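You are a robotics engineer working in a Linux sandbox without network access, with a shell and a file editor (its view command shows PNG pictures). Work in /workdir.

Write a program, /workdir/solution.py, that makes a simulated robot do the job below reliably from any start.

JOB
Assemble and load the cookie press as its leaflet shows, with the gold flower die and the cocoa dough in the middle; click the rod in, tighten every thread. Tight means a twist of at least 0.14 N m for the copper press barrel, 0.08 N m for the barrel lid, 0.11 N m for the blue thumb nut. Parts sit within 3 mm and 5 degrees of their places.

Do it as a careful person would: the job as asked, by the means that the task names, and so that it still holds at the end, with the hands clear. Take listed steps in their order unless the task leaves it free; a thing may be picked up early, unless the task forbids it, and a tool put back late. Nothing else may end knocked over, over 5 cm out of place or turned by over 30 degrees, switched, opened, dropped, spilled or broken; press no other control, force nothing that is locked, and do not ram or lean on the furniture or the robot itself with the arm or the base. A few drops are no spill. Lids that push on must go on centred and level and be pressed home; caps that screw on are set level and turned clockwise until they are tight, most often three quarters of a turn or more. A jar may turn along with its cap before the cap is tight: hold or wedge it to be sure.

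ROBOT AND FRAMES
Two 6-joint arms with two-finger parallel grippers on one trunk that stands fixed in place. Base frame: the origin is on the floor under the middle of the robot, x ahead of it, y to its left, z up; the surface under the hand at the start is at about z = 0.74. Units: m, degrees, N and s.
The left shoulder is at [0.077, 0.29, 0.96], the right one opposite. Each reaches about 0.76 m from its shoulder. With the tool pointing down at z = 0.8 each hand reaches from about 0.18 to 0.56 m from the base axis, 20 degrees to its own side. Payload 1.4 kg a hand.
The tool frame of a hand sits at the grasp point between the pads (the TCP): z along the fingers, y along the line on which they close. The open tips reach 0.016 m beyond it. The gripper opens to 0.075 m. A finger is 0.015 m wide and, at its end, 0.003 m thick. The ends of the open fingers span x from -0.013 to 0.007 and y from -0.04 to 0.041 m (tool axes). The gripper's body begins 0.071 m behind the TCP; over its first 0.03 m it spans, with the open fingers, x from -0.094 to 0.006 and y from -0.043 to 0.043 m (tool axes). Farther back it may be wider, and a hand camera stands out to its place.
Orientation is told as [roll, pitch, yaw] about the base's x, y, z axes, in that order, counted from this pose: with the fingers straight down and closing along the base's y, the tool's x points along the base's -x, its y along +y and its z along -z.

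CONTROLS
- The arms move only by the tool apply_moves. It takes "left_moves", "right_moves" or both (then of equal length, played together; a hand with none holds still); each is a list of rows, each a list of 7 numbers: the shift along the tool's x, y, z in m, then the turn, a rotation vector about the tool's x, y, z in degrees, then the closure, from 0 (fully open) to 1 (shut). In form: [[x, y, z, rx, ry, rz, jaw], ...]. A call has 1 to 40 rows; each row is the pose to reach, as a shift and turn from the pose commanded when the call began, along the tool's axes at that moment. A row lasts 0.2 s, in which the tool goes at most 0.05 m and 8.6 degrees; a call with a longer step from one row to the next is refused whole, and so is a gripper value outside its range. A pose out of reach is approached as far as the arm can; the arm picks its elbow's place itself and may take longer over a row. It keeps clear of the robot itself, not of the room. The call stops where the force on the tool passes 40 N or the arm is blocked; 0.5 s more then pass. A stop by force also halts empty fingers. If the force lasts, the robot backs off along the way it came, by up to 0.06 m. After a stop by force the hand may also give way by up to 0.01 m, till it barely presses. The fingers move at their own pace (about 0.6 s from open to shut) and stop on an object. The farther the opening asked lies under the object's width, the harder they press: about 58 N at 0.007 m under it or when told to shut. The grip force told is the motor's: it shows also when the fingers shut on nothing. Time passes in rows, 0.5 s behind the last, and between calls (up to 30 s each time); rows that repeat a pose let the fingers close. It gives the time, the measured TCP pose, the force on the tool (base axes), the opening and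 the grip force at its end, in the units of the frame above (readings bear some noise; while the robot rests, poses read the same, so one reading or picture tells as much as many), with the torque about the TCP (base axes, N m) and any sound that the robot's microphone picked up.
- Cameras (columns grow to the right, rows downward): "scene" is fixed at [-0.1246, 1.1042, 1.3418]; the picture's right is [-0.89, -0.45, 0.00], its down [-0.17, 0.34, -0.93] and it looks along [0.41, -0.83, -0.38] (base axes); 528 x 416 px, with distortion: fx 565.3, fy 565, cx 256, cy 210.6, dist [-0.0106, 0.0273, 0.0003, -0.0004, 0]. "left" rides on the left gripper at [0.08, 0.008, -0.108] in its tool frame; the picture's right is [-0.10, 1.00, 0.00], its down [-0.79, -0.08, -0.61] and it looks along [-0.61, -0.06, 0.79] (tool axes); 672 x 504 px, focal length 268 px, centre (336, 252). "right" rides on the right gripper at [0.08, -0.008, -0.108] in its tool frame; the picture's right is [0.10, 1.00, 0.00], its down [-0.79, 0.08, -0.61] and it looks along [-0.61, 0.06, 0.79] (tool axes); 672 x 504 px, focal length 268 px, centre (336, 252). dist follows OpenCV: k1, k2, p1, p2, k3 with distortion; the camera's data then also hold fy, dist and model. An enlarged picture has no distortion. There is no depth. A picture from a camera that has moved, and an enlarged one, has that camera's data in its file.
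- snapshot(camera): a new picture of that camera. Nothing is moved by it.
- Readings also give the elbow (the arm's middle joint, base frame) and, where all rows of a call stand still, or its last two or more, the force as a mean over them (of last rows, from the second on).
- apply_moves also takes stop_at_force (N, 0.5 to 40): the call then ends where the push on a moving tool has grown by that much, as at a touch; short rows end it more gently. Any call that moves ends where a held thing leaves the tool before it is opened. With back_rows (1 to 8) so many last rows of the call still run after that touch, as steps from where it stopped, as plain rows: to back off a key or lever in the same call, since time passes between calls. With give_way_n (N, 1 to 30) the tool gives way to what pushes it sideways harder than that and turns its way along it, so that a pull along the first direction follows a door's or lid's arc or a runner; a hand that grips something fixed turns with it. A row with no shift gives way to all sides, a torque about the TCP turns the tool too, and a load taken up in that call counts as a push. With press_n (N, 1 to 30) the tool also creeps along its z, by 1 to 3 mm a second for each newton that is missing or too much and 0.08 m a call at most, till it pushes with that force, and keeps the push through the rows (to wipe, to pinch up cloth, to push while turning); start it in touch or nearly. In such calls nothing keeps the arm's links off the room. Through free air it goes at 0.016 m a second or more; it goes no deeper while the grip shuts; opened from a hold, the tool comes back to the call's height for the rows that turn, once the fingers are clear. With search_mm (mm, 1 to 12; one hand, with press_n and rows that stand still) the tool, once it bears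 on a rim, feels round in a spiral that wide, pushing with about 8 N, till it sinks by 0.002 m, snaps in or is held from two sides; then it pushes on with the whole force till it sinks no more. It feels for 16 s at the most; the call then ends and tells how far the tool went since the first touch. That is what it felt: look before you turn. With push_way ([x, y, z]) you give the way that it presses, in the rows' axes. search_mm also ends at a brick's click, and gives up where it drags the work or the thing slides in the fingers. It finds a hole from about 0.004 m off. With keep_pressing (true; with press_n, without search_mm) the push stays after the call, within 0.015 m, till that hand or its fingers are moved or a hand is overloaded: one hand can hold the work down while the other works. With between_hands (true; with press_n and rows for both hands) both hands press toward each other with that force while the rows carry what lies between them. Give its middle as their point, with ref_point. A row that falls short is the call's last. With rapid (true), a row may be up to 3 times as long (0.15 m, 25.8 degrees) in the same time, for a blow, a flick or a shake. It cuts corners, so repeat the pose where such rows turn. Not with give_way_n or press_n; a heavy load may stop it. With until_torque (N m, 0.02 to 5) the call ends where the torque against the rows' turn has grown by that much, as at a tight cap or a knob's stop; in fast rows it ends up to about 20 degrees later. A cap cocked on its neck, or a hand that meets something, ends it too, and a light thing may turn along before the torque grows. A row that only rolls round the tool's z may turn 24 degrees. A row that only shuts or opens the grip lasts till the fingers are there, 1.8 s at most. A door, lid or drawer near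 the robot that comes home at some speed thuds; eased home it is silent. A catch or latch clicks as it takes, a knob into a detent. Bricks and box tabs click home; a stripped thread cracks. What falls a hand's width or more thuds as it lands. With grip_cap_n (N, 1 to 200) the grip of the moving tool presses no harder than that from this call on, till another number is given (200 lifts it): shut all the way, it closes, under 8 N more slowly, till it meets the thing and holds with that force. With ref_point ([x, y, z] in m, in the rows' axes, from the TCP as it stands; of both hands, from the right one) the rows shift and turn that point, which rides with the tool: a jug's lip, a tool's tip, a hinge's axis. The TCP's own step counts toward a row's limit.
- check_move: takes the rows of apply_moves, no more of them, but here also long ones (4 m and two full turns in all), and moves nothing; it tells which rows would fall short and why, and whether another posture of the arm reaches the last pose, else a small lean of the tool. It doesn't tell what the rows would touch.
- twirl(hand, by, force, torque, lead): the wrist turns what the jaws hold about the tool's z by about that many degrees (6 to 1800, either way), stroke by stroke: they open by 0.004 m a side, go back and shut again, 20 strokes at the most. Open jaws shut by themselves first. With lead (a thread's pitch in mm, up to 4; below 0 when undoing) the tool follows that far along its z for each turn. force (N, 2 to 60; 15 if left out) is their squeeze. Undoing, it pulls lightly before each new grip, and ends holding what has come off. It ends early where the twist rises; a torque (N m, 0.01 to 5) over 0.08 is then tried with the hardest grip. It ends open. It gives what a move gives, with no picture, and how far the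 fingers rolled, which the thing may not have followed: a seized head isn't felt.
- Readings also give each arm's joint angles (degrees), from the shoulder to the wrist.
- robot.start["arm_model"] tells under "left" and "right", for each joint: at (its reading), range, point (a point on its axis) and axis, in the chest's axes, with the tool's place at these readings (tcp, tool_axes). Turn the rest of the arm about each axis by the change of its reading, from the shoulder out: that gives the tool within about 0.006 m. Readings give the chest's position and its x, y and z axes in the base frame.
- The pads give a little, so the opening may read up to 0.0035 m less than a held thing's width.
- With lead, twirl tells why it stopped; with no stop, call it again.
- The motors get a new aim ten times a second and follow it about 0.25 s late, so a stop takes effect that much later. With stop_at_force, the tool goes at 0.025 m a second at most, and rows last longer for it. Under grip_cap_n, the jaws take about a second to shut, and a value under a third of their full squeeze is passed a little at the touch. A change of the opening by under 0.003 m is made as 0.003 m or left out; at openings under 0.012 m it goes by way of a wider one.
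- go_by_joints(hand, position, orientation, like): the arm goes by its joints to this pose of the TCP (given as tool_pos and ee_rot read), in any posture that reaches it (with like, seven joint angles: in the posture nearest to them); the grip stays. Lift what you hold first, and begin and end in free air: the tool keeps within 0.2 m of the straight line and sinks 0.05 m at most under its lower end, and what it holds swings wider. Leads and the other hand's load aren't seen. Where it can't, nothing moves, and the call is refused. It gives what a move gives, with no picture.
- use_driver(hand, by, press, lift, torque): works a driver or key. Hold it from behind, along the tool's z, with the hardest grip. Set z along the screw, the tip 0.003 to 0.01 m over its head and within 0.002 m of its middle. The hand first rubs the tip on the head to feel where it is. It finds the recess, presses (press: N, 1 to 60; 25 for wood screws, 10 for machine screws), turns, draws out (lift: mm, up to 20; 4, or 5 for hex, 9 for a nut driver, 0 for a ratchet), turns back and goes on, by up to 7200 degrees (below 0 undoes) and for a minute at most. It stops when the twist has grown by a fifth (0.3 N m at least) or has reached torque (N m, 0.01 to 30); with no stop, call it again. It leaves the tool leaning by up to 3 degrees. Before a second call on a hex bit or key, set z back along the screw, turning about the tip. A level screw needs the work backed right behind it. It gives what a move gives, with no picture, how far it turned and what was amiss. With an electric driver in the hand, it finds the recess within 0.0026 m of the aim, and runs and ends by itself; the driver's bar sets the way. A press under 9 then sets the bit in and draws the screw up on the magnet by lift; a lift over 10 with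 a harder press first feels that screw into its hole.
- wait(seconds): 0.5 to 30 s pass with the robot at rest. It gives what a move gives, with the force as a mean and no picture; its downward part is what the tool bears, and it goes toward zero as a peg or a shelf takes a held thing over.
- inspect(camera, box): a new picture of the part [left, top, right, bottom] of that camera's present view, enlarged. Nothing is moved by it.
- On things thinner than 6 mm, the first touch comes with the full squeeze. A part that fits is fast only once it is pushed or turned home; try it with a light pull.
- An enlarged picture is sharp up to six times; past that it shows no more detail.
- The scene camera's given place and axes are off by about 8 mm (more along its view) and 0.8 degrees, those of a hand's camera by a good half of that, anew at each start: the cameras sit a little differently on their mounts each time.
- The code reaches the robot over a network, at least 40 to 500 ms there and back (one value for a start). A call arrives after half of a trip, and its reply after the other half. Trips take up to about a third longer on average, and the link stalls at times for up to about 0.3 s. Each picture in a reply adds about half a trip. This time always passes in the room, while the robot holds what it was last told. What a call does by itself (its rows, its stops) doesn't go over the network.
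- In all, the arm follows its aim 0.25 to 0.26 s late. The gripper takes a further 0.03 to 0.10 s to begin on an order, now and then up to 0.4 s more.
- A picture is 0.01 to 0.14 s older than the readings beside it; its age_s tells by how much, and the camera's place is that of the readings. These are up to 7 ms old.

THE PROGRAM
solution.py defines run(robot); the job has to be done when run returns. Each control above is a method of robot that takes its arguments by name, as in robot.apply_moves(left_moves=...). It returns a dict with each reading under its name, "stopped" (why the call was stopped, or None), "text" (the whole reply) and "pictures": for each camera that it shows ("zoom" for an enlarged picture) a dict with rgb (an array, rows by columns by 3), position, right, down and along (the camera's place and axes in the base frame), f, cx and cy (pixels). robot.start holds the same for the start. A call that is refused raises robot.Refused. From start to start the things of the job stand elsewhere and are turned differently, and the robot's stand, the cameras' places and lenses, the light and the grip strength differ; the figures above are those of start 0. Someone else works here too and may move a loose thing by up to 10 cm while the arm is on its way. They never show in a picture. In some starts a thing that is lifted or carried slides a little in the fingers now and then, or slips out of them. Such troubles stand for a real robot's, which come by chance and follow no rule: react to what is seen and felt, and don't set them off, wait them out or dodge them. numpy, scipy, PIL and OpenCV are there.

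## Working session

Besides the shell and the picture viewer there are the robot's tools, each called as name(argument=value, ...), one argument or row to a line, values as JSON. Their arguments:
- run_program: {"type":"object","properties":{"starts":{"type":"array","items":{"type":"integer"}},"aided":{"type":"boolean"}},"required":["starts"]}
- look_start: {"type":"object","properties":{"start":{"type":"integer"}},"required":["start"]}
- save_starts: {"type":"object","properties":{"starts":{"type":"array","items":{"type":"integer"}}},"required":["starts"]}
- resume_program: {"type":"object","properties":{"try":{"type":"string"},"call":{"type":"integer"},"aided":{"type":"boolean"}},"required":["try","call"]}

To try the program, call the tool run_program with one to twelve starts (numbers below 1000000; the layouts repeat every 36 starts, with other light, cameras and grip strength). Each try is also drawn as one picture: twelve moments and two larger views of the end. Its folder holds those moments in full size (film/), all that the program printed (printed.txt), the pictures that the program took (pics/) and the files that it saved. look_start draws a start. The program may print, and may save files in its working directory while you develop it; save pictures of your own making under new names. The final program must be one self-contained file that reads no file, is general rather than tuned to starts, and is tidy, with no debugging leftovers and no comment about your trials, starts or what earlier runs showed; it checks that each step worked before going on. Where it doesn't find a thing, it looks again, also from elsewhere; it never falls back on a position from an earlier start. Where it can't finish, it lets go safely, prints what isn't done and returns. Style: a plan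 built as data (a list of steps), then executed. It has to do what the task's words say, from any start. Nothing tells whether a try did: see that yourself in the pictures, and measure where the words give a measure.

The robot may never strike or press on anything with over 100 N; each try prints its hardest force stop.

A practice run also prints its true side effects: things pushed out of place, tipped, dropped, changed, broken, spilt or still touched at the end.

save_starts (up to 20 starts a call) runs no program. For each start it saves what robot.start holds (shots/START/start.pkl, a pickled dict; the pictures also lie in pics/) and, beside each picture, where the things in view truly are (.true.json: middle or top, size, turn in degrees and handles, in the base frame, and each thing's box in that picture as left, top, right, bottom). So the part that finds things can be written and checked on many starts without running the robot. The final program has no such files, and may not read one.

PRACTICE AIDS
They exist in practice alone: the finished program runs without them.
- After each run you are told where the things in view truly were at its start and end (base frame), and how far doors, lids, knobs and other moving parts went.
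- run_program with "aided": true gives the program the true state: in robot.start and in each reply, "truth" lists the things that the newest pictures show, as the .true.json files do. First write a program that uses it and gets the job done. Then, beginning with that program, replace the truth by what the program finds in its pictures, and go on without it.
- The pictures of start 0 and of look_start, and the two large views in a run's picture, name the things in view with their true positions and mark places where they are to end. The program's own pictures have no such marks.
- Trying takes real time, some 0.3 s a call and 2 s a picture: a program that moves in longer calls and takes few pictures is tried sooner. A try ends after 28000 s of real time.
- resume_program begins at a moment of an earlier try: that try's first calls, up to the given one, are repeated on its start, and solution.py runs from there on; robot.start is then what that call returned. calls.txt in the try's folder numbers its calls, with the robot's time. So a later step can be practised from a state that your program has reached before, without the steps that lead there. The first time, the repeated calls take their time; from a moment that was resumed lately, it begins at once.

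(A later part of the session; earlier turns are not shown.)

run_program(
  starts=[106,111,116,117,118,119,120,121,122,123,124,125],
)

```text
start 106: the program ran to its end; ended at 517 s after 262 calls; force stops 0; side effects: cp flower is still touched; picture: runs/111_start106/film.png
truly, at the start (base frame, m): cookie press foot middle [0.527, 0.115, 0.756], turned -171.0 degrees; flower die middle [0.507, 0.366, 0.763], turned -95.0 degrees; honey dough round middle [0.517, -0.075, 0.759], turned -88.0 degrees; cocoa dough round middle [0.455, -0.041, 0.759], turned -88.0 degrees; honey dough round middle [0.457, -0.112, 0.759], turned -88.0 degrees; press piston middle [0.37, 0.228, 0.753], turned 0.0 degrees; press handle middle [0.56, -0.198, 0.746], turned -177.0 degrees; copper press barrel middle [0.677, 0.143, 0.765], turned 27.0 degrees; piston rod middle [0.667, -0.017, 0.795], turned -61.0 degrees; barrel lid middle [0.652, 0.258, 0.751], turned 142.0 degrees; blue thumb nut middle [0.504, 0.281, 0.748], turned -85.0 degrees; dough plate middle [0.476, -0.076, 0.746], turned -88.0 degrees; star die middle [0.427, 0.373, 0.763], turned -95.0 degrees; die holder middle [0.507, 0.366, 0.75], turned -95.0 degrees; rod holder middle [0.667, -0.017, 0.756], turned -61.0 degrees; ribbon die middle [0.587, 0.359, 0.763], turned -95.0 degrees
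truly, at the end (base frame, m): cookie press foot middle [0.517, 0.27, 0.756], turned 107.0 degrees; flower die middle [0.27, 0.41, 0.968], turned -33.0 degrees; honey dough round middle [0.517, -0.075, 0.759], turned -88.0 degrees; cocoa dough round middle [0.455, -0.041, 0.759], turned -88.0 degrees; honey dough round middle [0.457, -0.112, 0.759], turned -88.0 degrees; press piston middle [0.408, 0.451, 0.753], turned 30.0 degrees; press handle middle [0.56, -0.198, 0.746], turned -177.0 degrees; copper press barrel middle [0.677, 0.143, 0.765], turned 27.0 degrees; piston rod middle [0.667, -0.017, 0.795], turned -61.0 degrees; barrel lid middle [0.652, 0.258, 0.751], turned 142.0 degrees; blue thumb nut middle [0.556, 0.303, 0.748], turned -73.0 degrees; star die middle [0.427, 0.373, 0.763], turned -95.0 degrees; die holder middle [0.507, 0.366, 0.75], turned -95.0 degrees; ribbon die middle [0.587, 0.359, 0.763], turned -95.0 degrees; dough plate middle [0.476, -0.076, 0.746], turned -88.0 degrees; sugar bee middle [0.645, 0.51, 0.764], turned 0.0 degrees
[105] insert die: the left arm was stopped: stopped in row 8 (left hand): the held thing left the tool; the commanded pose is now the measured one
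[128] insert die: the die is not where it was
[192] insert die: the foot is not under the hand
[209] insert die: the foot is not under the hand
[227] insert die: the foot is not under the hand
[260] insert die: the foot is not under the hand
[262] Not done from insert die

start 111: the program ran to its end; ended at 1389 s after 846 calls; force stops 0; side effects: none; picture: runs/111_start111/film.png
truly, at the start (base frame, m): cookie press foot middle [0.469, 0.137, 0.756], turned 152.0 degrees; flower die middle [0.485, 0.322, 0.763], turned -90.0 degrees; honey dough round middle [0.497, -0.088, 0.759], turned -91.0 degrees; cocoa dough round middle [0.436, -0.051, 0.759], turned -91.0 degrees; honey dough round middle [0.435, -0.122, 0.759], turned -91.0 degrees; press piston middle [0.423, 0.422, 0.753], turned -57.0 degrees; press handle middle [0.675, 0.021, 0.746], turned 65.0 degrees; copper press barrel middle [0.598, 0.19, 0.765], turned -47.0 degrees; piston rod middle [0.588, -0.04, 0.795], turned -88.0 degrees; barrel lid middle [0.37, 0.24, 0.751], turned 87.0 degrees; blue thumb nut middle [0.482, 0.036, 0.748], turned 32.0 degrees; dough plate middle [0.456, -0.087, 0.746], turned -91.0 degrees; star die middle [0.405, 0.322, 0.763], turned -90.0 degrees; die holder middle [0.485, 0.322, 0.75], turned -90.0 degrees; rod holder middle [0.588, -0.04, 0.756], turned -88.0 degrees; sugar bee middle [0.595, 0.51, 0.764], turned 0.0 degrees
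truly, at the end (base frame, m): cookie press foot middle [0.364, 0.145, 0.756], turned 136.0 degrees; flower die middle [0.365, 0.145, 0.76], turned -121.0 degrees; honey dough round middle [0.366, 0.146, 0.775], turned -60.0 degrees; cocoa dough round middle [0.365, 0.144, 0.804], turned -78.0 degrees; press piston middle [0.365, 0.144, 0.861], turned -90.0 degrees; press handle middle [0.364, 0.145, 0.937], turned -63.0 degrees; copper press barrel middle [0.364, 0.145, 0.82], turned 62.0 degrees; piston rod middle [0.365, 0.144, 0.906], turned -62.0 degrees; barrel lid middle [0.364, 0.145, 0.876], turned 25.0 degrees; blue thumb nut middle [0.365, 0.144, 0.952], turned 17.0 degrees; star die middle [0.405, 0.322, 0.763], turned -90.0 degrees; die holder middle [0.485, 0.322, 0.75], turned -90.0 degrees; ribbon die middle [0.565, 0.322, 0.763], turned -90.0 degrees; dough plate middle [0.456, -0.087, 0.746], turned -91.0 degrees; pick holder middle [0.595, 0.645, 0.752], turned -90.0 degrees
[846] done t 1389 real 2210

start 116: the program ran to its end; ended at 325 s after 153 calls; force stops 0; side effects: none; picture: runs/111_start116/film.png
truly, at the start (base frame, m): cookie press foot middle [0.473, 0.13, 0.756], turned 169.0 degrees; flower die middle [0.461, 0.271, 0.763], turned -76.0 degrees; honey dough round middle [0.458, -0.05, 0.759], turned -101.0 degrees; cocoa dough round middle [0.404, -0.003, 0.759], turned -101.0 degrees; honey dough round middle [0.391, -0.073, 0.759], turned -101.0 degrees; press piston middle [0.354, 0.168, 0.753], turned 146.0 degrees; press handle middle [0.578, 0.109, 0.746], turned -42.0 degrees; copper press barrel middle [0.659, 0.335, 0.765], turned -100.0 degrees; piston rod middle [0.573, 0.015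, 0.795], turned -85.0 degrees; barrel lid middle [0.381, 0.377, 0.751], turned 170.0 degrees; blue thumb nut middle [0.566, -0.15, 0.748], turned 143.0 degrees; dough plate middle [0.418, -0.042, 0.746], turned -101.0 degrees; star die middle [0.383, 0.252, 0.763], turned -76.0 degrees; die holder middle [0.461, 0.271, 0.75], turned -76.0 degrees; rod holder middle [0.573, 0.015, 0.756], turned -85.0 degrees; ribbon die middle [0.539, 0.291, 0.763], turned -76.0 degrees
truly, at the end (base frame, m): cookie press foot middle [0.346, 0.334, 0.756], turned -103.0 degrees; flower die middle [0.465, 0.308, 0.753], turned -99.0 degrees; honey dough round middle [0.458, -0.05, 0.759], turned -101.0 degrees; cocoa dough round middle [0.404, -0.003, 0.759], turned -101.0 degrees; honey dough round middle [0.391, -0.073, 0.759], turned -101.0 degrees; press piston middle [0.354, 0.168, 0.753], turned 146.0 degrees; press handle middle [0.578, 0.109, 0.746], turned -42.0 degrees; copper press barrel middle [0.659, 0.335, 0.765], turned -100.0 degrees; piston rod middle [0.573, 0.015, 0.795], turned -85.0 degrees; barrel lid middle [0.446, 0.375, 0.751], turned 170.0 degrees; blue thumb nut middle [0.566, -0.15, 0.748], turned 143.0 degrees; star die middle [0.383, 0.252, 0.763], turned -76.0 degrees; die holder middle [0.461, 0.271, 0.75], turned -76.0 degrees; ribbon die middle [0.539, 0.291, 0.763], turned -76.0 degrees; sugar bee middle [0.595, 0.51, 0.764], turned 0.0 degrees; sugar flower middle [0.595, 0.555, 0.762], turned 0.0 degrees
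[53] stand foot: the lid is not where it was
[75] stand foot: the left arm was stopped: stopped in row 1 (left hand): the held thing left the tool; the commanded pose is now the measured one
[143] insert die: the die is not between the fingers
[152] insert die: neither hand can get at the die
[152] insert die: neither hand can get at the die
[152] insert die: neither hand can get at the die
[152] insert die: neither hand can get at the die
[152] insert die: neither hand can get at the die
[153] Not done from insert die

start 117: the program ran to its end; ended at 835 s after 483 calls; force stops 0; side effects: cp dough3 broken; picture: runs/111_start117/film.png
truly, at the start (base frame, m): cookie press foot middle [0.367, 0.166, 0.756], turned -114.0 degrees; flower die middle [0.462, 0.36, 0.763], turned -58.0 degrees; honey dough round middle [0.415, -0.069, 0.759], turned -77.0 degrees; cocoa dough round middle [0.347, -0.048, 0.759], turned -77.0 degrees; honey dough round middle [0.363, -0.118, 0.759], turned -77.0 degrees; press piston middle [0.63, 0.11, 0.753], turned -19.0 degrees; press handle middle [0.563, -0.132, 0.746], turned 37.0 degrees; copper press barrel middle [0.583, 0.207, 0.765], turned 150.0 degrees; piston rod middle [0.591, -0.027, 0.795], turned -69.0 degrees; barrel lid middle [0.538, 0.081, 0.751], turned -115.0 degrees; blue thumb nut middle [0.3, 0.26, 0.748], turned -131.0 degrees; dough plate middle [0.375, -0.078, 0.746], turned -77.0 degrees; star die middle [0.394, 0.317, 0.763], turned -58.0 degrees; die holder middle [0.462, 0.36, 0.75], turned -58.0 degrees; rod holder middle [0.591, -0.027, 0.756], turned -69.0 degrees; ribbon die middle [0.529, 0.403, 0.763], turned -58.0 degrees
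truly, at the end (base frame, m): cookie press foot middle [0.336, 0.182, 0.756], turned -115.0 degrees; honey dough round middle [-10.701, 1.696, -59.985], turned 66.0 degrees; press piston middle [0.336, 0.185, 0.84], turned -15.0 degrees; press handle middle [0.563, -0.132, 0.746], turned 37.0 degrees; copper press barrel middle [0.336, 0.182, 0.82], turned 65.0 degrees; piston rod middle [0.339, 0.2, 0.882], turned -22.0 degrees; barrel lid middle [0.538, 0.081, 0.751], turned -115.0 degrees; blue thumb nut middle [0.3, 0.26, 0.748], turned -131.0 degrees; star die middle [0.394, 0.317, 0.763], turned -58.0 degrees; die holder middle [0.462, 0.36, 0.75], turned -58.0 degrees; ribbon die middle [0.529, 0.403, 0.763], turned -58.0 degrees; sugar bee middle [0.545, 0.51, 0.764], turned 0.0 degrees; sugar flower middle [0.545, 0.555, 0.762], turned 0.0 degrees; sugar bee middle [0.545, 0.6, 0.764], turned 0.0 degrees; sugar flower middle [0.545, 0.645, 0.762], turned 0.0 degrees; dough plate middle [0.375, -0.078, 0.746], turned -77.0 degrees
[353] insert piston: the piston is not where it was
[483] Not done from insert lid

start 118: the program ran to its end; ended at 1475 s after 865 calls; force stops 0; side effects: none; picture: runs/111_start118/film.png
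truly, at the start (base frame, m): cookie press foot middle [0.572, 0.155, 0.756], turned 82.0 degrees; flower die middle [0.491, 0.308, 0.763], turned -88.0 degrees; honey dough round middle [0.431, -0.045, 0.759], turned -95.0 degrees; cocoa dough round middle [0.373, -0.004, 0.759], turned -95.0 degrees; honey dough round middle [0.367, -0.075, 0.759], turned -95.0 degrees; press piston middle [0.322, 0.168, 0.753], turned -62.0 degrees; press handle middle [0.54, -0.103, 0.746], turned 147.0 degrees; copper press barrel middle [0.291, 0.332, 0.765], turned -100.0 degrees; piston rod middle [0.565, -0.014, 0.795], turned -95.0 degrees; barrel lid middle [0.411, 0.15, 0.751], turned -38.0 degrees; blue thumb nut middle [0.268, 0.029, 0.748], turned -115.0 degrees; dough plate middle [0.39, -0.041, 0.746], turned -95.0 degrees; star die middle [0.411, 0.305, 0.763], turned -88.0 degrees; die holder middle [0.491, 0.308, 0.75], turned -88.0 degrees; rod holder middle [0.565, -0.014, 0.756], turned -95.0 degrees; ribbon die middle [0.571, 0.311, 0.763], turned -88.0 degrees
truly, at the end (base frame, m): cookie press foot middle [0.321, 0.198, 0.756], turned 66.0 degrees; flower die middle [0.321, 0.198, 0.76], turned -147.0 degrees; press piston middle [0.321, 0.197, 0.861], turned -43.0 degrees; press handle middle [0.321, 0.197, 0.937], turned 126.0 degrees; copper press barrel middle [0.321, 0.198, 0.82], turned 63.0 degrees; piston rod middle [0.321, 0.197, 0.906], turned -56.0 degrees; barrel lid middle [0.321, 0.198, 0.876], turned -71.0 degrees; blue thumb nut middle [0.321, 0.197, 0.952], turned -81.0 degrees; star die middle [0.411, 0.305, 0.763], turned -88.0 degrees; die holder middle [0.491, 0.308, 0.75], turned -88.0 degrees; ribbon die middle [0.571,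 0.311, 0.763], turned -88.0 degrees; dough plate middle [0.39, -0.041, 0.746], turned -95.0 degrees
[865] done t 1475 real 2319

start 119: the program ran to its end; ended at 1199 s after 839 calls; force stops 0; side effects: none; picture: runs/111_start119/film.png
truly, at the start (base frame, m): cookie press foot middle [0.304, 0.153, 0.756], turned -156.0 degrees; flower die middle [0.49, 0.291, 0.763], turned -88.0 degrees; honey dough round middle [0.424, -0.103, 0.759], turned -92.0 degrees; cocoa dough round middle [0.363, -0.065, 0.759], turned -92.0 degrees; honey dough round middle [0.361, -0.136, 0.759], turned -92.0 degrees; press piston middle [0.405, 0.209, 0.753], turned 45.0 degrees; press handle middle [0.569, -0.205, 0.746], turned 160.0 degrees; copper press barrel middle [0.59, 0.002, 0.765], turned -46.0 degrees; piston rod middle [0.528, -0.114, 0.795], turned -80.0 degrees; barrel lid middle [0.568, 0.127, 0.751], turned 45.0 degrees; blue thumb nut middle [0.443, 0.057, 0.748], turned -53.0 degrees; dough plate middle [0.383, -0.102, 0.746], turned -92.0 degrees; rod holder middle [0.528, -0.114, 0.756], turned -80.0 degrees; star die middle [0.41, 0.288, 0.763], turned -88.0 degrees; die holder middle [0.49, 0.291, 0.75], turned -88.0 degrees; ribbon die middle [0.57, 0.294, 0.763], turned -88.0 degrees
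truly, at the end (base frame, m): cookie press foot middle [0.323, 0.158, 0.756], turned -156.0 degrees; flower die middle [0.324, 0.157, 0.76], turned -123.0 degrees; press piston middle [0.324, 0.157, 0.861], turned 34.0 degrees; press handle middle [0.324, 0.158, 0.937], turned -49.0 degrees; copper press barrel middle [0.323, 0.158, 0.82], turned 57.0 degrees; piston rod middle [0.324, 0.157, 0.906], turned -54.0 degrees; barrel lid middle [0.323, 0.158, 0.876], turned 27.0 degrees; blue thumb nut middle [0.324, 0.157, 0.952], turned -75.0 degrees; star die middle [0.41, 0.288, 0.763], turned -88.0 degrees; die holder middle [0.49, 0.291, 0.75], turned -88.0 degrees; sugar bee middle [0.545, 0.46, 0.764], turned 0.0 degrees; ribbon die middle [0.57, 0.294, 0.763], turned -88.0 degrees; dough plate middle [0.383, -0.102, 0.746], turned -92.0 degrees; pick holder middle [0.545, 0.595, 0.752], turned -90.0 degrees; rod holder middle [0.524, -0.115, 0.756], turned -80.0 degrees; honey-topped comb cake middle [0.63, 0.536, 0.756], turned -90.0 degrees
[839] done t 1198 real 1979

start 120: the program ran to its end; ended at 1037 s after 475 calls; force stops 0; side effects: none; picture: runs/111_start120/film.png
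truly, at the start (base frame, m): cookie press foot middle [0.453, 0.105, 0.756], turned 10.0 degrees; flower die middle [0.471, 0.326, 0.763], turned -89.0 degrees; honey dough round middle [0.442, -0.085, 0.759], turned -90.0 degrees; cocoa dough round middle [0.381, -0.05, 0.759], turned -90.0 degrees; honey dough round middle [0.381, -0.121, 0.759], turned -90.0 degrees; press piston middle [0.478, 0.211, 0.753], turned 72.0 degrees; press handle middle [0.349, 0.063, 0.746], turned -128.0 degrees; copper press barrel middle [0.661, 0.308, 0.765], turned 62.0 degrees; piston rod middle [0.555, 0.026, 0.795], turned -78.0 degrees; barrel lid middle [0.523, 0.415, 0.751], turned 19.0 degrees; blue thumb nut middle [0.626, 0.094, 0.748], turned 4.0 degrees; dough plate middle [0.401, -0.085, 0.746], turned -90.0 degrees; star die middle [0.391, 0.324, 0.763], turned -89.0 degrees; die holder middle [0.471, 0.326, 0.75], turned -89.0 degrees; rod holder middle [0.555, 0.026, 0.756], turned -78.0 degrees; ribbon die middle [0.551, 0.328, 0.763], turned -89.0 degrees
truly, at the end (base frame, m): cookie press foot middle [0.362, 0.235, 0.756], turned -4.0 degrees; honey dough round middle [0.442, -0.085, 0.759], turned -90.0 degrees; cocoa dough round middle [0.479, 0.204, 0.759], turned -78.0 degrees; press piston middle [0.502, 0.171, 0.753], turned 79.0 degrees; press handle middle [0.349, 0.063, 0.746], turned -128.0 degrees; copper press barrel middle [0.362, 0.235, 0.82], turned -98.0 degrees; piston rod middle [0.555, 0.026, 0.795], turned -78.0 degrees; barrel lid middle [0.523, 0.415, 0.751], turned 19.0 degrees; blue thumb nut middle [0.626, 0.094, 0.748], turned 4.0 degrees; star die middle [0.391, 0.324, 0.763], turned -89.0 degrees; die holder middle [0.471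, 0.326, 0.75], turned -89.0 degrees; ribbon die middle [0.551, 0.328, 0.763], turned -89.0 degrees; sugar bee middle [0.595, 0.51, 0.764], turned 0.0 degrees; sugar flower middle [0.595, 0.555, 0.762], turned 0.0 degrees; dough plate middle [0.401, -0.085, 0.746], turned -90.0 degrees; sugar bee middle [0.595, 0.6, 0.764], turned 0.0 degrees
[257] insert cocoa: the left arm was stopped: stopped in row 18 (left hand): the held thing left the tool; the commanded pose is now the measured one
[270] insert cocoa: the cocoa is not where it was
[321] insert cocoa: the cocoa is not to be seen anywhere
[372] insert cocoa: the cocoa is not to be seen anywhere
[423] insert cocoa: the cocoa is not to be seen anywhere
[474] insert cocoa: the cocoa is not to be seen anywhere
[475] Not done from insert cocoa

start 121: the program ran to its end; ended at 1136 s after 866 calls; force stops 0; side effects: none; picture: runs/111_start121/film.png
truly, at the start (base frame, m): cookie press foot middle [0.417, 0.039, 0.756], turned -88.0 degrees; flower die middle [0.383, 0.265, 0.763], turned -60.0 degrees; honey dough round middle [0.347, -0.103, 0.759], turned -87.0 degrees; cocoa dough round middle [0.284, -0.071, 0.759], turned -87.0 degrees; honey dough round middle [0.287, -0.142, 0.759], turned -87.0 degrees; press piston middle [0.494, 0.088, 0.753], turned 89.0 degrees; press handle middle [0.549, -0.131, 0.746], turned -114.0 degrees; copper press barrel middle [0.574, 0.094, 0.765], turned -48.0 degrees; piston rod middle [0.54, -0.024, 0.795], turned -111.0 degrees; barrel lid middle [0.339, 0.128, 0.751], turned -177.0 degrees; blue thumb nut middle [0.296, 0.022, 0.748], turned -128.0 degrees; star die middle [0.314, 0.225, 0.763], turned -60.0 degrees; dough plate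 middle [0.306, -0.105, 0.746], turned -87.0 degrees; die holder middle [0.383, 0.265, 0.75], turned -60.0 degrees; ribbon die middle [0.452, 0.305, 0.763], turned -60.0 degrees; rod holder middle [0.54, -0.024, 0.756], turned -111.0 degrees
truly, at the end (base frame, m): cookie press foot middle [0.352, 0.336, 0.756], turned -113.0 degrees; flower die middle [0.352, 0.336, 0.76], turned -78.0 degrees; cocoa dough round middle [0.35, 0.336, 0.804], turned -40.0 degrees; press piston middle [0.353, 0.336, 0.861], turned 46.0 degrees; press handle middle [0.353, 0.336, 0.937], turned -3.0 degrees; copper press barrel middle [0.352, 0.336, 0.82], turned -79.0 degrees; piston rod middle [0.353, 0.336, 0.906], turned -93.0 degrees; barrel lid middle [0.352, 0.336, 0.876], turned -147.0 degrees; blue thumb nut middle [0.353, 0.336, 0.952], turned -106.0 degrees; star die middle [0.314, 0.225, 0.763], turned -60.0 degrees; ribbon die middle [0.452, 0.305, 0.763], turned -60.0 degrees; die holder middle [0.383, 0.265, 0.75], turned -60.0 degrees; sugar bee middle [0.495, 0.46, 0.764], turned 0.0 degrees; sugar flower middle [0.495, 0.505, 0.762], turned 0.0 degrees; pick holder middle [0.495, 0.595, 0.752], turned -90.0 degrees; honey-topped comb cake middle [0.58, 0.536, 0.756], turned -90.0 degrees
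[866] done t 1136 real 1940

start 122: the program ran to its end; ended at 1194 s after 840 calls; force stops 0; side effects: none; picture: runs/111_start122/film.png
truly, at the start (base frame, m): cookie press foot middle [0.288, 0.029, 0.756], turned 7.0 degrees; flower die middle [0.406, 0.233, 0.763], turned -98.0 degrees; honey dough round middle [0.359, -0.205, 0.759], turned -96.0 degrees; cocoa dough round middle [0.301, -0.163, 0.759], turned -96.0 degrees; honey dough round middle [0.294, -0.234, 0.759], turned -96.0 degrees; press piston middle [0.236, 0.188, 0.753], turned 40.0 degrees; press handle middle [0.499, -0.176, 0.746], turned 154.0 degrees; copper press barrel middle [0.398, 0.015, 0.765], turned 82.0 degrees; piston rod middle [0.54, -0.081, 0.795], turned -63.0 degrees; barrel lid middle [0.505, 0.107, 0.751], turned 126.0 degrees; blue thumb nut middle [0.327, -0.046, 0.748], turned 175.0 degrees; star die middle [0.327, 0.244, 0.763], turned -98.0 degrees; sugar bee middle [0.495, 0.41, 0.764], turned 0.0 degrees; dough plate middle [0.318, -0.2, 0.746], turned -96.0 degrees; sugar flower middle [0.495, 0.455, 0.762], turned 0.0 degrees; die holder middle [0.406, 0.233, 0.75], turned -98.0 degrees
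truly, at the end (base frame, m): cookie press foot middle [0.379, 0.317, 0.756], turned 91.0 degrees; flower die middle [0.38, 0.317, 0.76], turned -62.0 degrees; press piston middle [0.38, 0.316, 0.861], turned 58.0 degrees; press handle middle [0.379, 0.316, 0.937], turned -39.0 degrees; copper press barrel middle [0.379, 0.317, 0.82], turned -83.0 degrees; piston rod middle [0.38, 0.316, 0.906], turned -39.0 degrees; barrel lid middle [0.379, 0.317, 0.876], turned 153.0 degrees; blue thumb nut middle [0.38, 0.316, 0.952], turned -140.0 degrees; star die middle [0.327, 0.244, 0.763], turned -98.0 degrees; sugar bee middle [0.495, 0.41, 0.764], turned 0.0 degrees; sugar flower middle [0.495, 0.455, 0.762], turned 0.0 degrees; die holder middle [0.406, 0.233, 0.75], turned -98.0 degrees; dough plate middle [0.318, -0.2, 0.746], turned -96.0 degrees; pick holder middle [0.495, 0.545, 0.752], turned -90.0 degrees; ribbon die middle [0.485, 0.222, 0.763], turned -98.0 degrees; honey-topped comb cake middle [0.58, 0.486, 0.756], turned -90.0 degrees
[840] done t 1194 real 2011

start 123: the program ran to its end; ended at 1159 s after 467 calls; force stops 0; side effects: none; picture: runs/111_start123/film.png
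truly, at the start (base frame, m): cookie press foot middle [0.521, 0.004, 0.756], turned 104.0 degrees; flower die middle [0.33, 0.26, 0.763], turned -92.0 degrees; honey dough round middle [0.353, -0.156, 0.759], turned -95.0 degrees; cocoa dough round middle [0.295, -0.115, 0.759], turned -95.0 degrees; honey dough round middle [0.288, -0.186, 0.759], turned -95.0 degrees; press piston middle [0.287, 0.086, 0.753], turned 141.0 degrees; press handle middle [0.522, -0.187, 0.746], turned 15.0 degrees; copper press barrel middle [0.418, 0.379, 0.765], turned 7.0 degrees; piston rod middle [0.493, -0.114, 0.795], turned -71.0 degrees; barrel lid middle [0.457, 0.122, 0.751], turned -111.0 degrees; blue thumb nut middle [0.298, 0.015, 0.748], turned -132.0 degrees; dough plate middle [0.312, -0.152, 0.746], turned -95.0 degrees; star die middle [0.25, 0.263, 0.763], turned -92.0 degrees; die holder middle [0.33, 0.26, 0.75], turned -92.0 degrees; rod holder middle [0.493, -0.114, 0.756], turned -71.0 degrees; ribbon die middle [0.41, 0.257, 0.763], turned -92.0 degrees
truly, at the end (base frame, m): cookie press foot middle [0.337, 0.173, 0.756], turned 89.0 degrees; flower die middle [0.335, 0.172, 0.766], turned -152.0 degrees; honey dough round middle [0.353, -0.156, 0.759], turned -95.0 degrees; cocoa dough round middle [0.295, -0.115, 0.759], turned -95.0 degrees; honey dough round middle [0.288, -0.186, 0.759], turned -95.0 degrees; press piston middle [0.287, 0.086, 0.753], turned 141.0 degrees; press handle middle [0.522, -0.187, 0.746], turned 15.0 degrees; copper press barrel middle [0.418, 0.379, 0.765], turned 7.0 degrees; piston rod middle [0.493, -0.114, 0.795], turned -71.0 degrees; barrel lid middle [0.457, 0.122, 0.751], turned -111.0 degrees; blue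 thumb nut middle [0.298, 0.015, 0.748], turned -132.0 degrees; star die middle [0.25, 0.263, 0.763], turned -92.0 degrees; die holder middle [0.33, 0.26, 0.75], turned -92.0 degrees; ribbon die middle [0.41, 0.257, 0.763], turned -92.0 degrees; sugar bee middle [0.495, 0.46, 0.764], turned 0.0 degrees; sugar flower middle [0.495, 0.505, 0.762], turned 0.0 degrees
[112] insert die: the die is not in its place
[180] insert die: the die is not where it was
[247] insert die: the die is not where it was
[315] insert die: the die is not where it was
[383] insert die: the die is not where it was
[465] insert die: the left hand does not get to its place
[467] Not done from insert die

start 124: the program ran to its end; ended at 1105 s after 853 calls; force stops 0; side effects: none; picture: runs/111_start124/film.png
truly, at the start (base frame, m): cookie press foot middle [0.458, 0.165, 0.756], turned 153.0 degrees; flower die middle [0.411, 0.447, 0.763], turned -63.0 degrees; honey dough round middle [0.436, -0.001, 0.759], turned -90.0 degrees; cocoa dough round middle [0.374, 0.035, 0.759], turned -90.0 degrees; honey dough round middle [0.374, -0.036, 0.759], turned -90.0 degrees; press piston middle [0.512, 0.287, 0.753], turned 166.0 degrees; press handle middle [0.586, 0.252, 0.746], turned 81.0 degrees; copper press barrel middle [0.59, 0.408, 0.765], turned 81.0 degrees; piston rod middle [0.6, 0.114, 0.795], turned -105.0 degrees; barrel lid middle [0.356, 0.28, 0.751], turned -51.0 degrees; blue thumb nut middle [0.264, 0.102, 0.748], turned 83.0 degrees; star die middle [0.339, 0.41, 0.763], turned -63.0 degrees; dough plate middle [0.395, -0.001, 0.746], turned -90.0 degrees; die holder middle [0.411, 0.447, 0.75], turned -63.0 degrees; ribbon die middle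 [0.482, 0.483, 0.763], turned -63.0 degrees; rod holder middle [0.6, 0.114, 0.756], turned -105.0 degrees
truly, at the end (base frame, m): cookie press foot middle [0.362, 0.183, 0.756], turned 152.0 degrees; press piston middle [0.363, 0.183, 0.861], turned 140.0 degrees; press handle middle [0.363, 0.183, 0.937], turned 151.0 degrees; copper press barrel middle [0.362, 0.183, 0.82], turned -100.0 degrees; piston rod middle [0.363, 0.183, 0.906], turned -118.0 degrees; barrel lid middle [0.362, 0.183, 0.876], turned -70.0 degrees; blue thumb nut middle [0.363, 0.183, 0.952], turned 109.0 degrees; star die middle [0.339, 0.41, 0.763], turned -63.0 degrees; die holder middle [0.411, 0.447, 0.75], turned -63.0 degrees; ribbon die middle [0.482, 0.483, 0.763], turned -63.0 degrees; sugar bee middle [0.545, 0.61, 0.764], turned 0.0 degrees; sugar flower middle [0.545, 0.655, 0.762], turned 0.0 degrees; sugar bee middle [0.545, 0.7, 0.764], turned 0.0 degrees
[591] insert handle: the handle is not between the fingers
[853] done t 1105 real 1829

start 125: the program ran to its end; ended at 1316 s after 909 calls; force stops 0; side effects: none; picture: runs/111_start125/film.png
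truly, at the start (base frame, m): cookie press foot middle [0.551, 0.097, 0.756], turned -156.0 degrees; flower die middle [0.486, 0.31, 0.763], turned -90.0 degrees; honey dough round middle [0.407, -0.033, 0.759], turned -76.0 degrees; cocoa dough round middle [0.339, -0.014, 0.759], turned -76.0 degrees; honey dough round middle [0.356, -0.083, 0.759], turned -76.0 degrees; press piston middle [0.392, 0.21, 0.753], turned -166.0 degrees; press handle middle [0.713, -0.128, 0.746], turned -27.0 degrees; copper press barrel middle [0.511, 0.202, 0.765], turned 172.0 degrees; piston rod middle [0.528, -0.031, 0.795], turned -83.0 degrees; barrel lid middle [0.286, 0.227, 0.751], turned -55.0 degrees; blue thumb nut middle [0.421, 0.103, 0.748], turned -71.0 degrees; dough plate middle [0.367, -0.043, 0.746], turned -76.0 degrees; star die middle [0.406, 0.311, 0.763], turned -90.0 degrees; rod holder middle [0.528, -0.031, 0.756], turned -83.0 degrees; die holder middle [0.486, 0.31, 0.75], turned -90.0 degrees; ribbon die middle [0.566, 0.31, 0.763], turned -90.0 degrees
truly, at the end (base frame, m): cookie press foot middle [0.38, 0.218, 0.756], turned -52.0 degrees; flower die middle [0.38, 0.217, 0.76], turned -110.0 degrees; honey dough round middle [0.38, 0.217, 0.833], turned -48.0 degrees; press piston middle [0.38, 0.217, 0.861], turned 170.0 degrees; press handle middle [0.38, 0.217, 0.937], turned -65.0 degrees; copper press barrel middle [0.38, 0.218, 0.82], turned 80.0 degrees; piston rod middle [0.38, 0.217, 0.906], turned -65.0 degrees; barrel lid middle [0.38, 0.218, 0.876], turned 2.0 degrees; blue thumb nut middle [0.38, 0.217, 0.952], turned -60.0 degrees; star die middle [0.406, 0.311, 0.763], turned -90.0 degrees; die holder middle [0.486, 0.31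, 0.75], turned -90.0 degrees; sugar bee middle [0.545, 0.51, 0.764], turned 0.0 degrees; ribbon die middle [0.566, 0.31, 0.763], turned -90.0 degrees; sugar flower middle [0.545, 0.555, 0.762], turned 0.0 degrees; sugar bee middle [0.545, 0.6, 0.764], turned 0.0 degrees; sugar flower middle [0.545, 0.645, 0.762], turned 0.0 degrees
[909] done t 1316 real 2094
```

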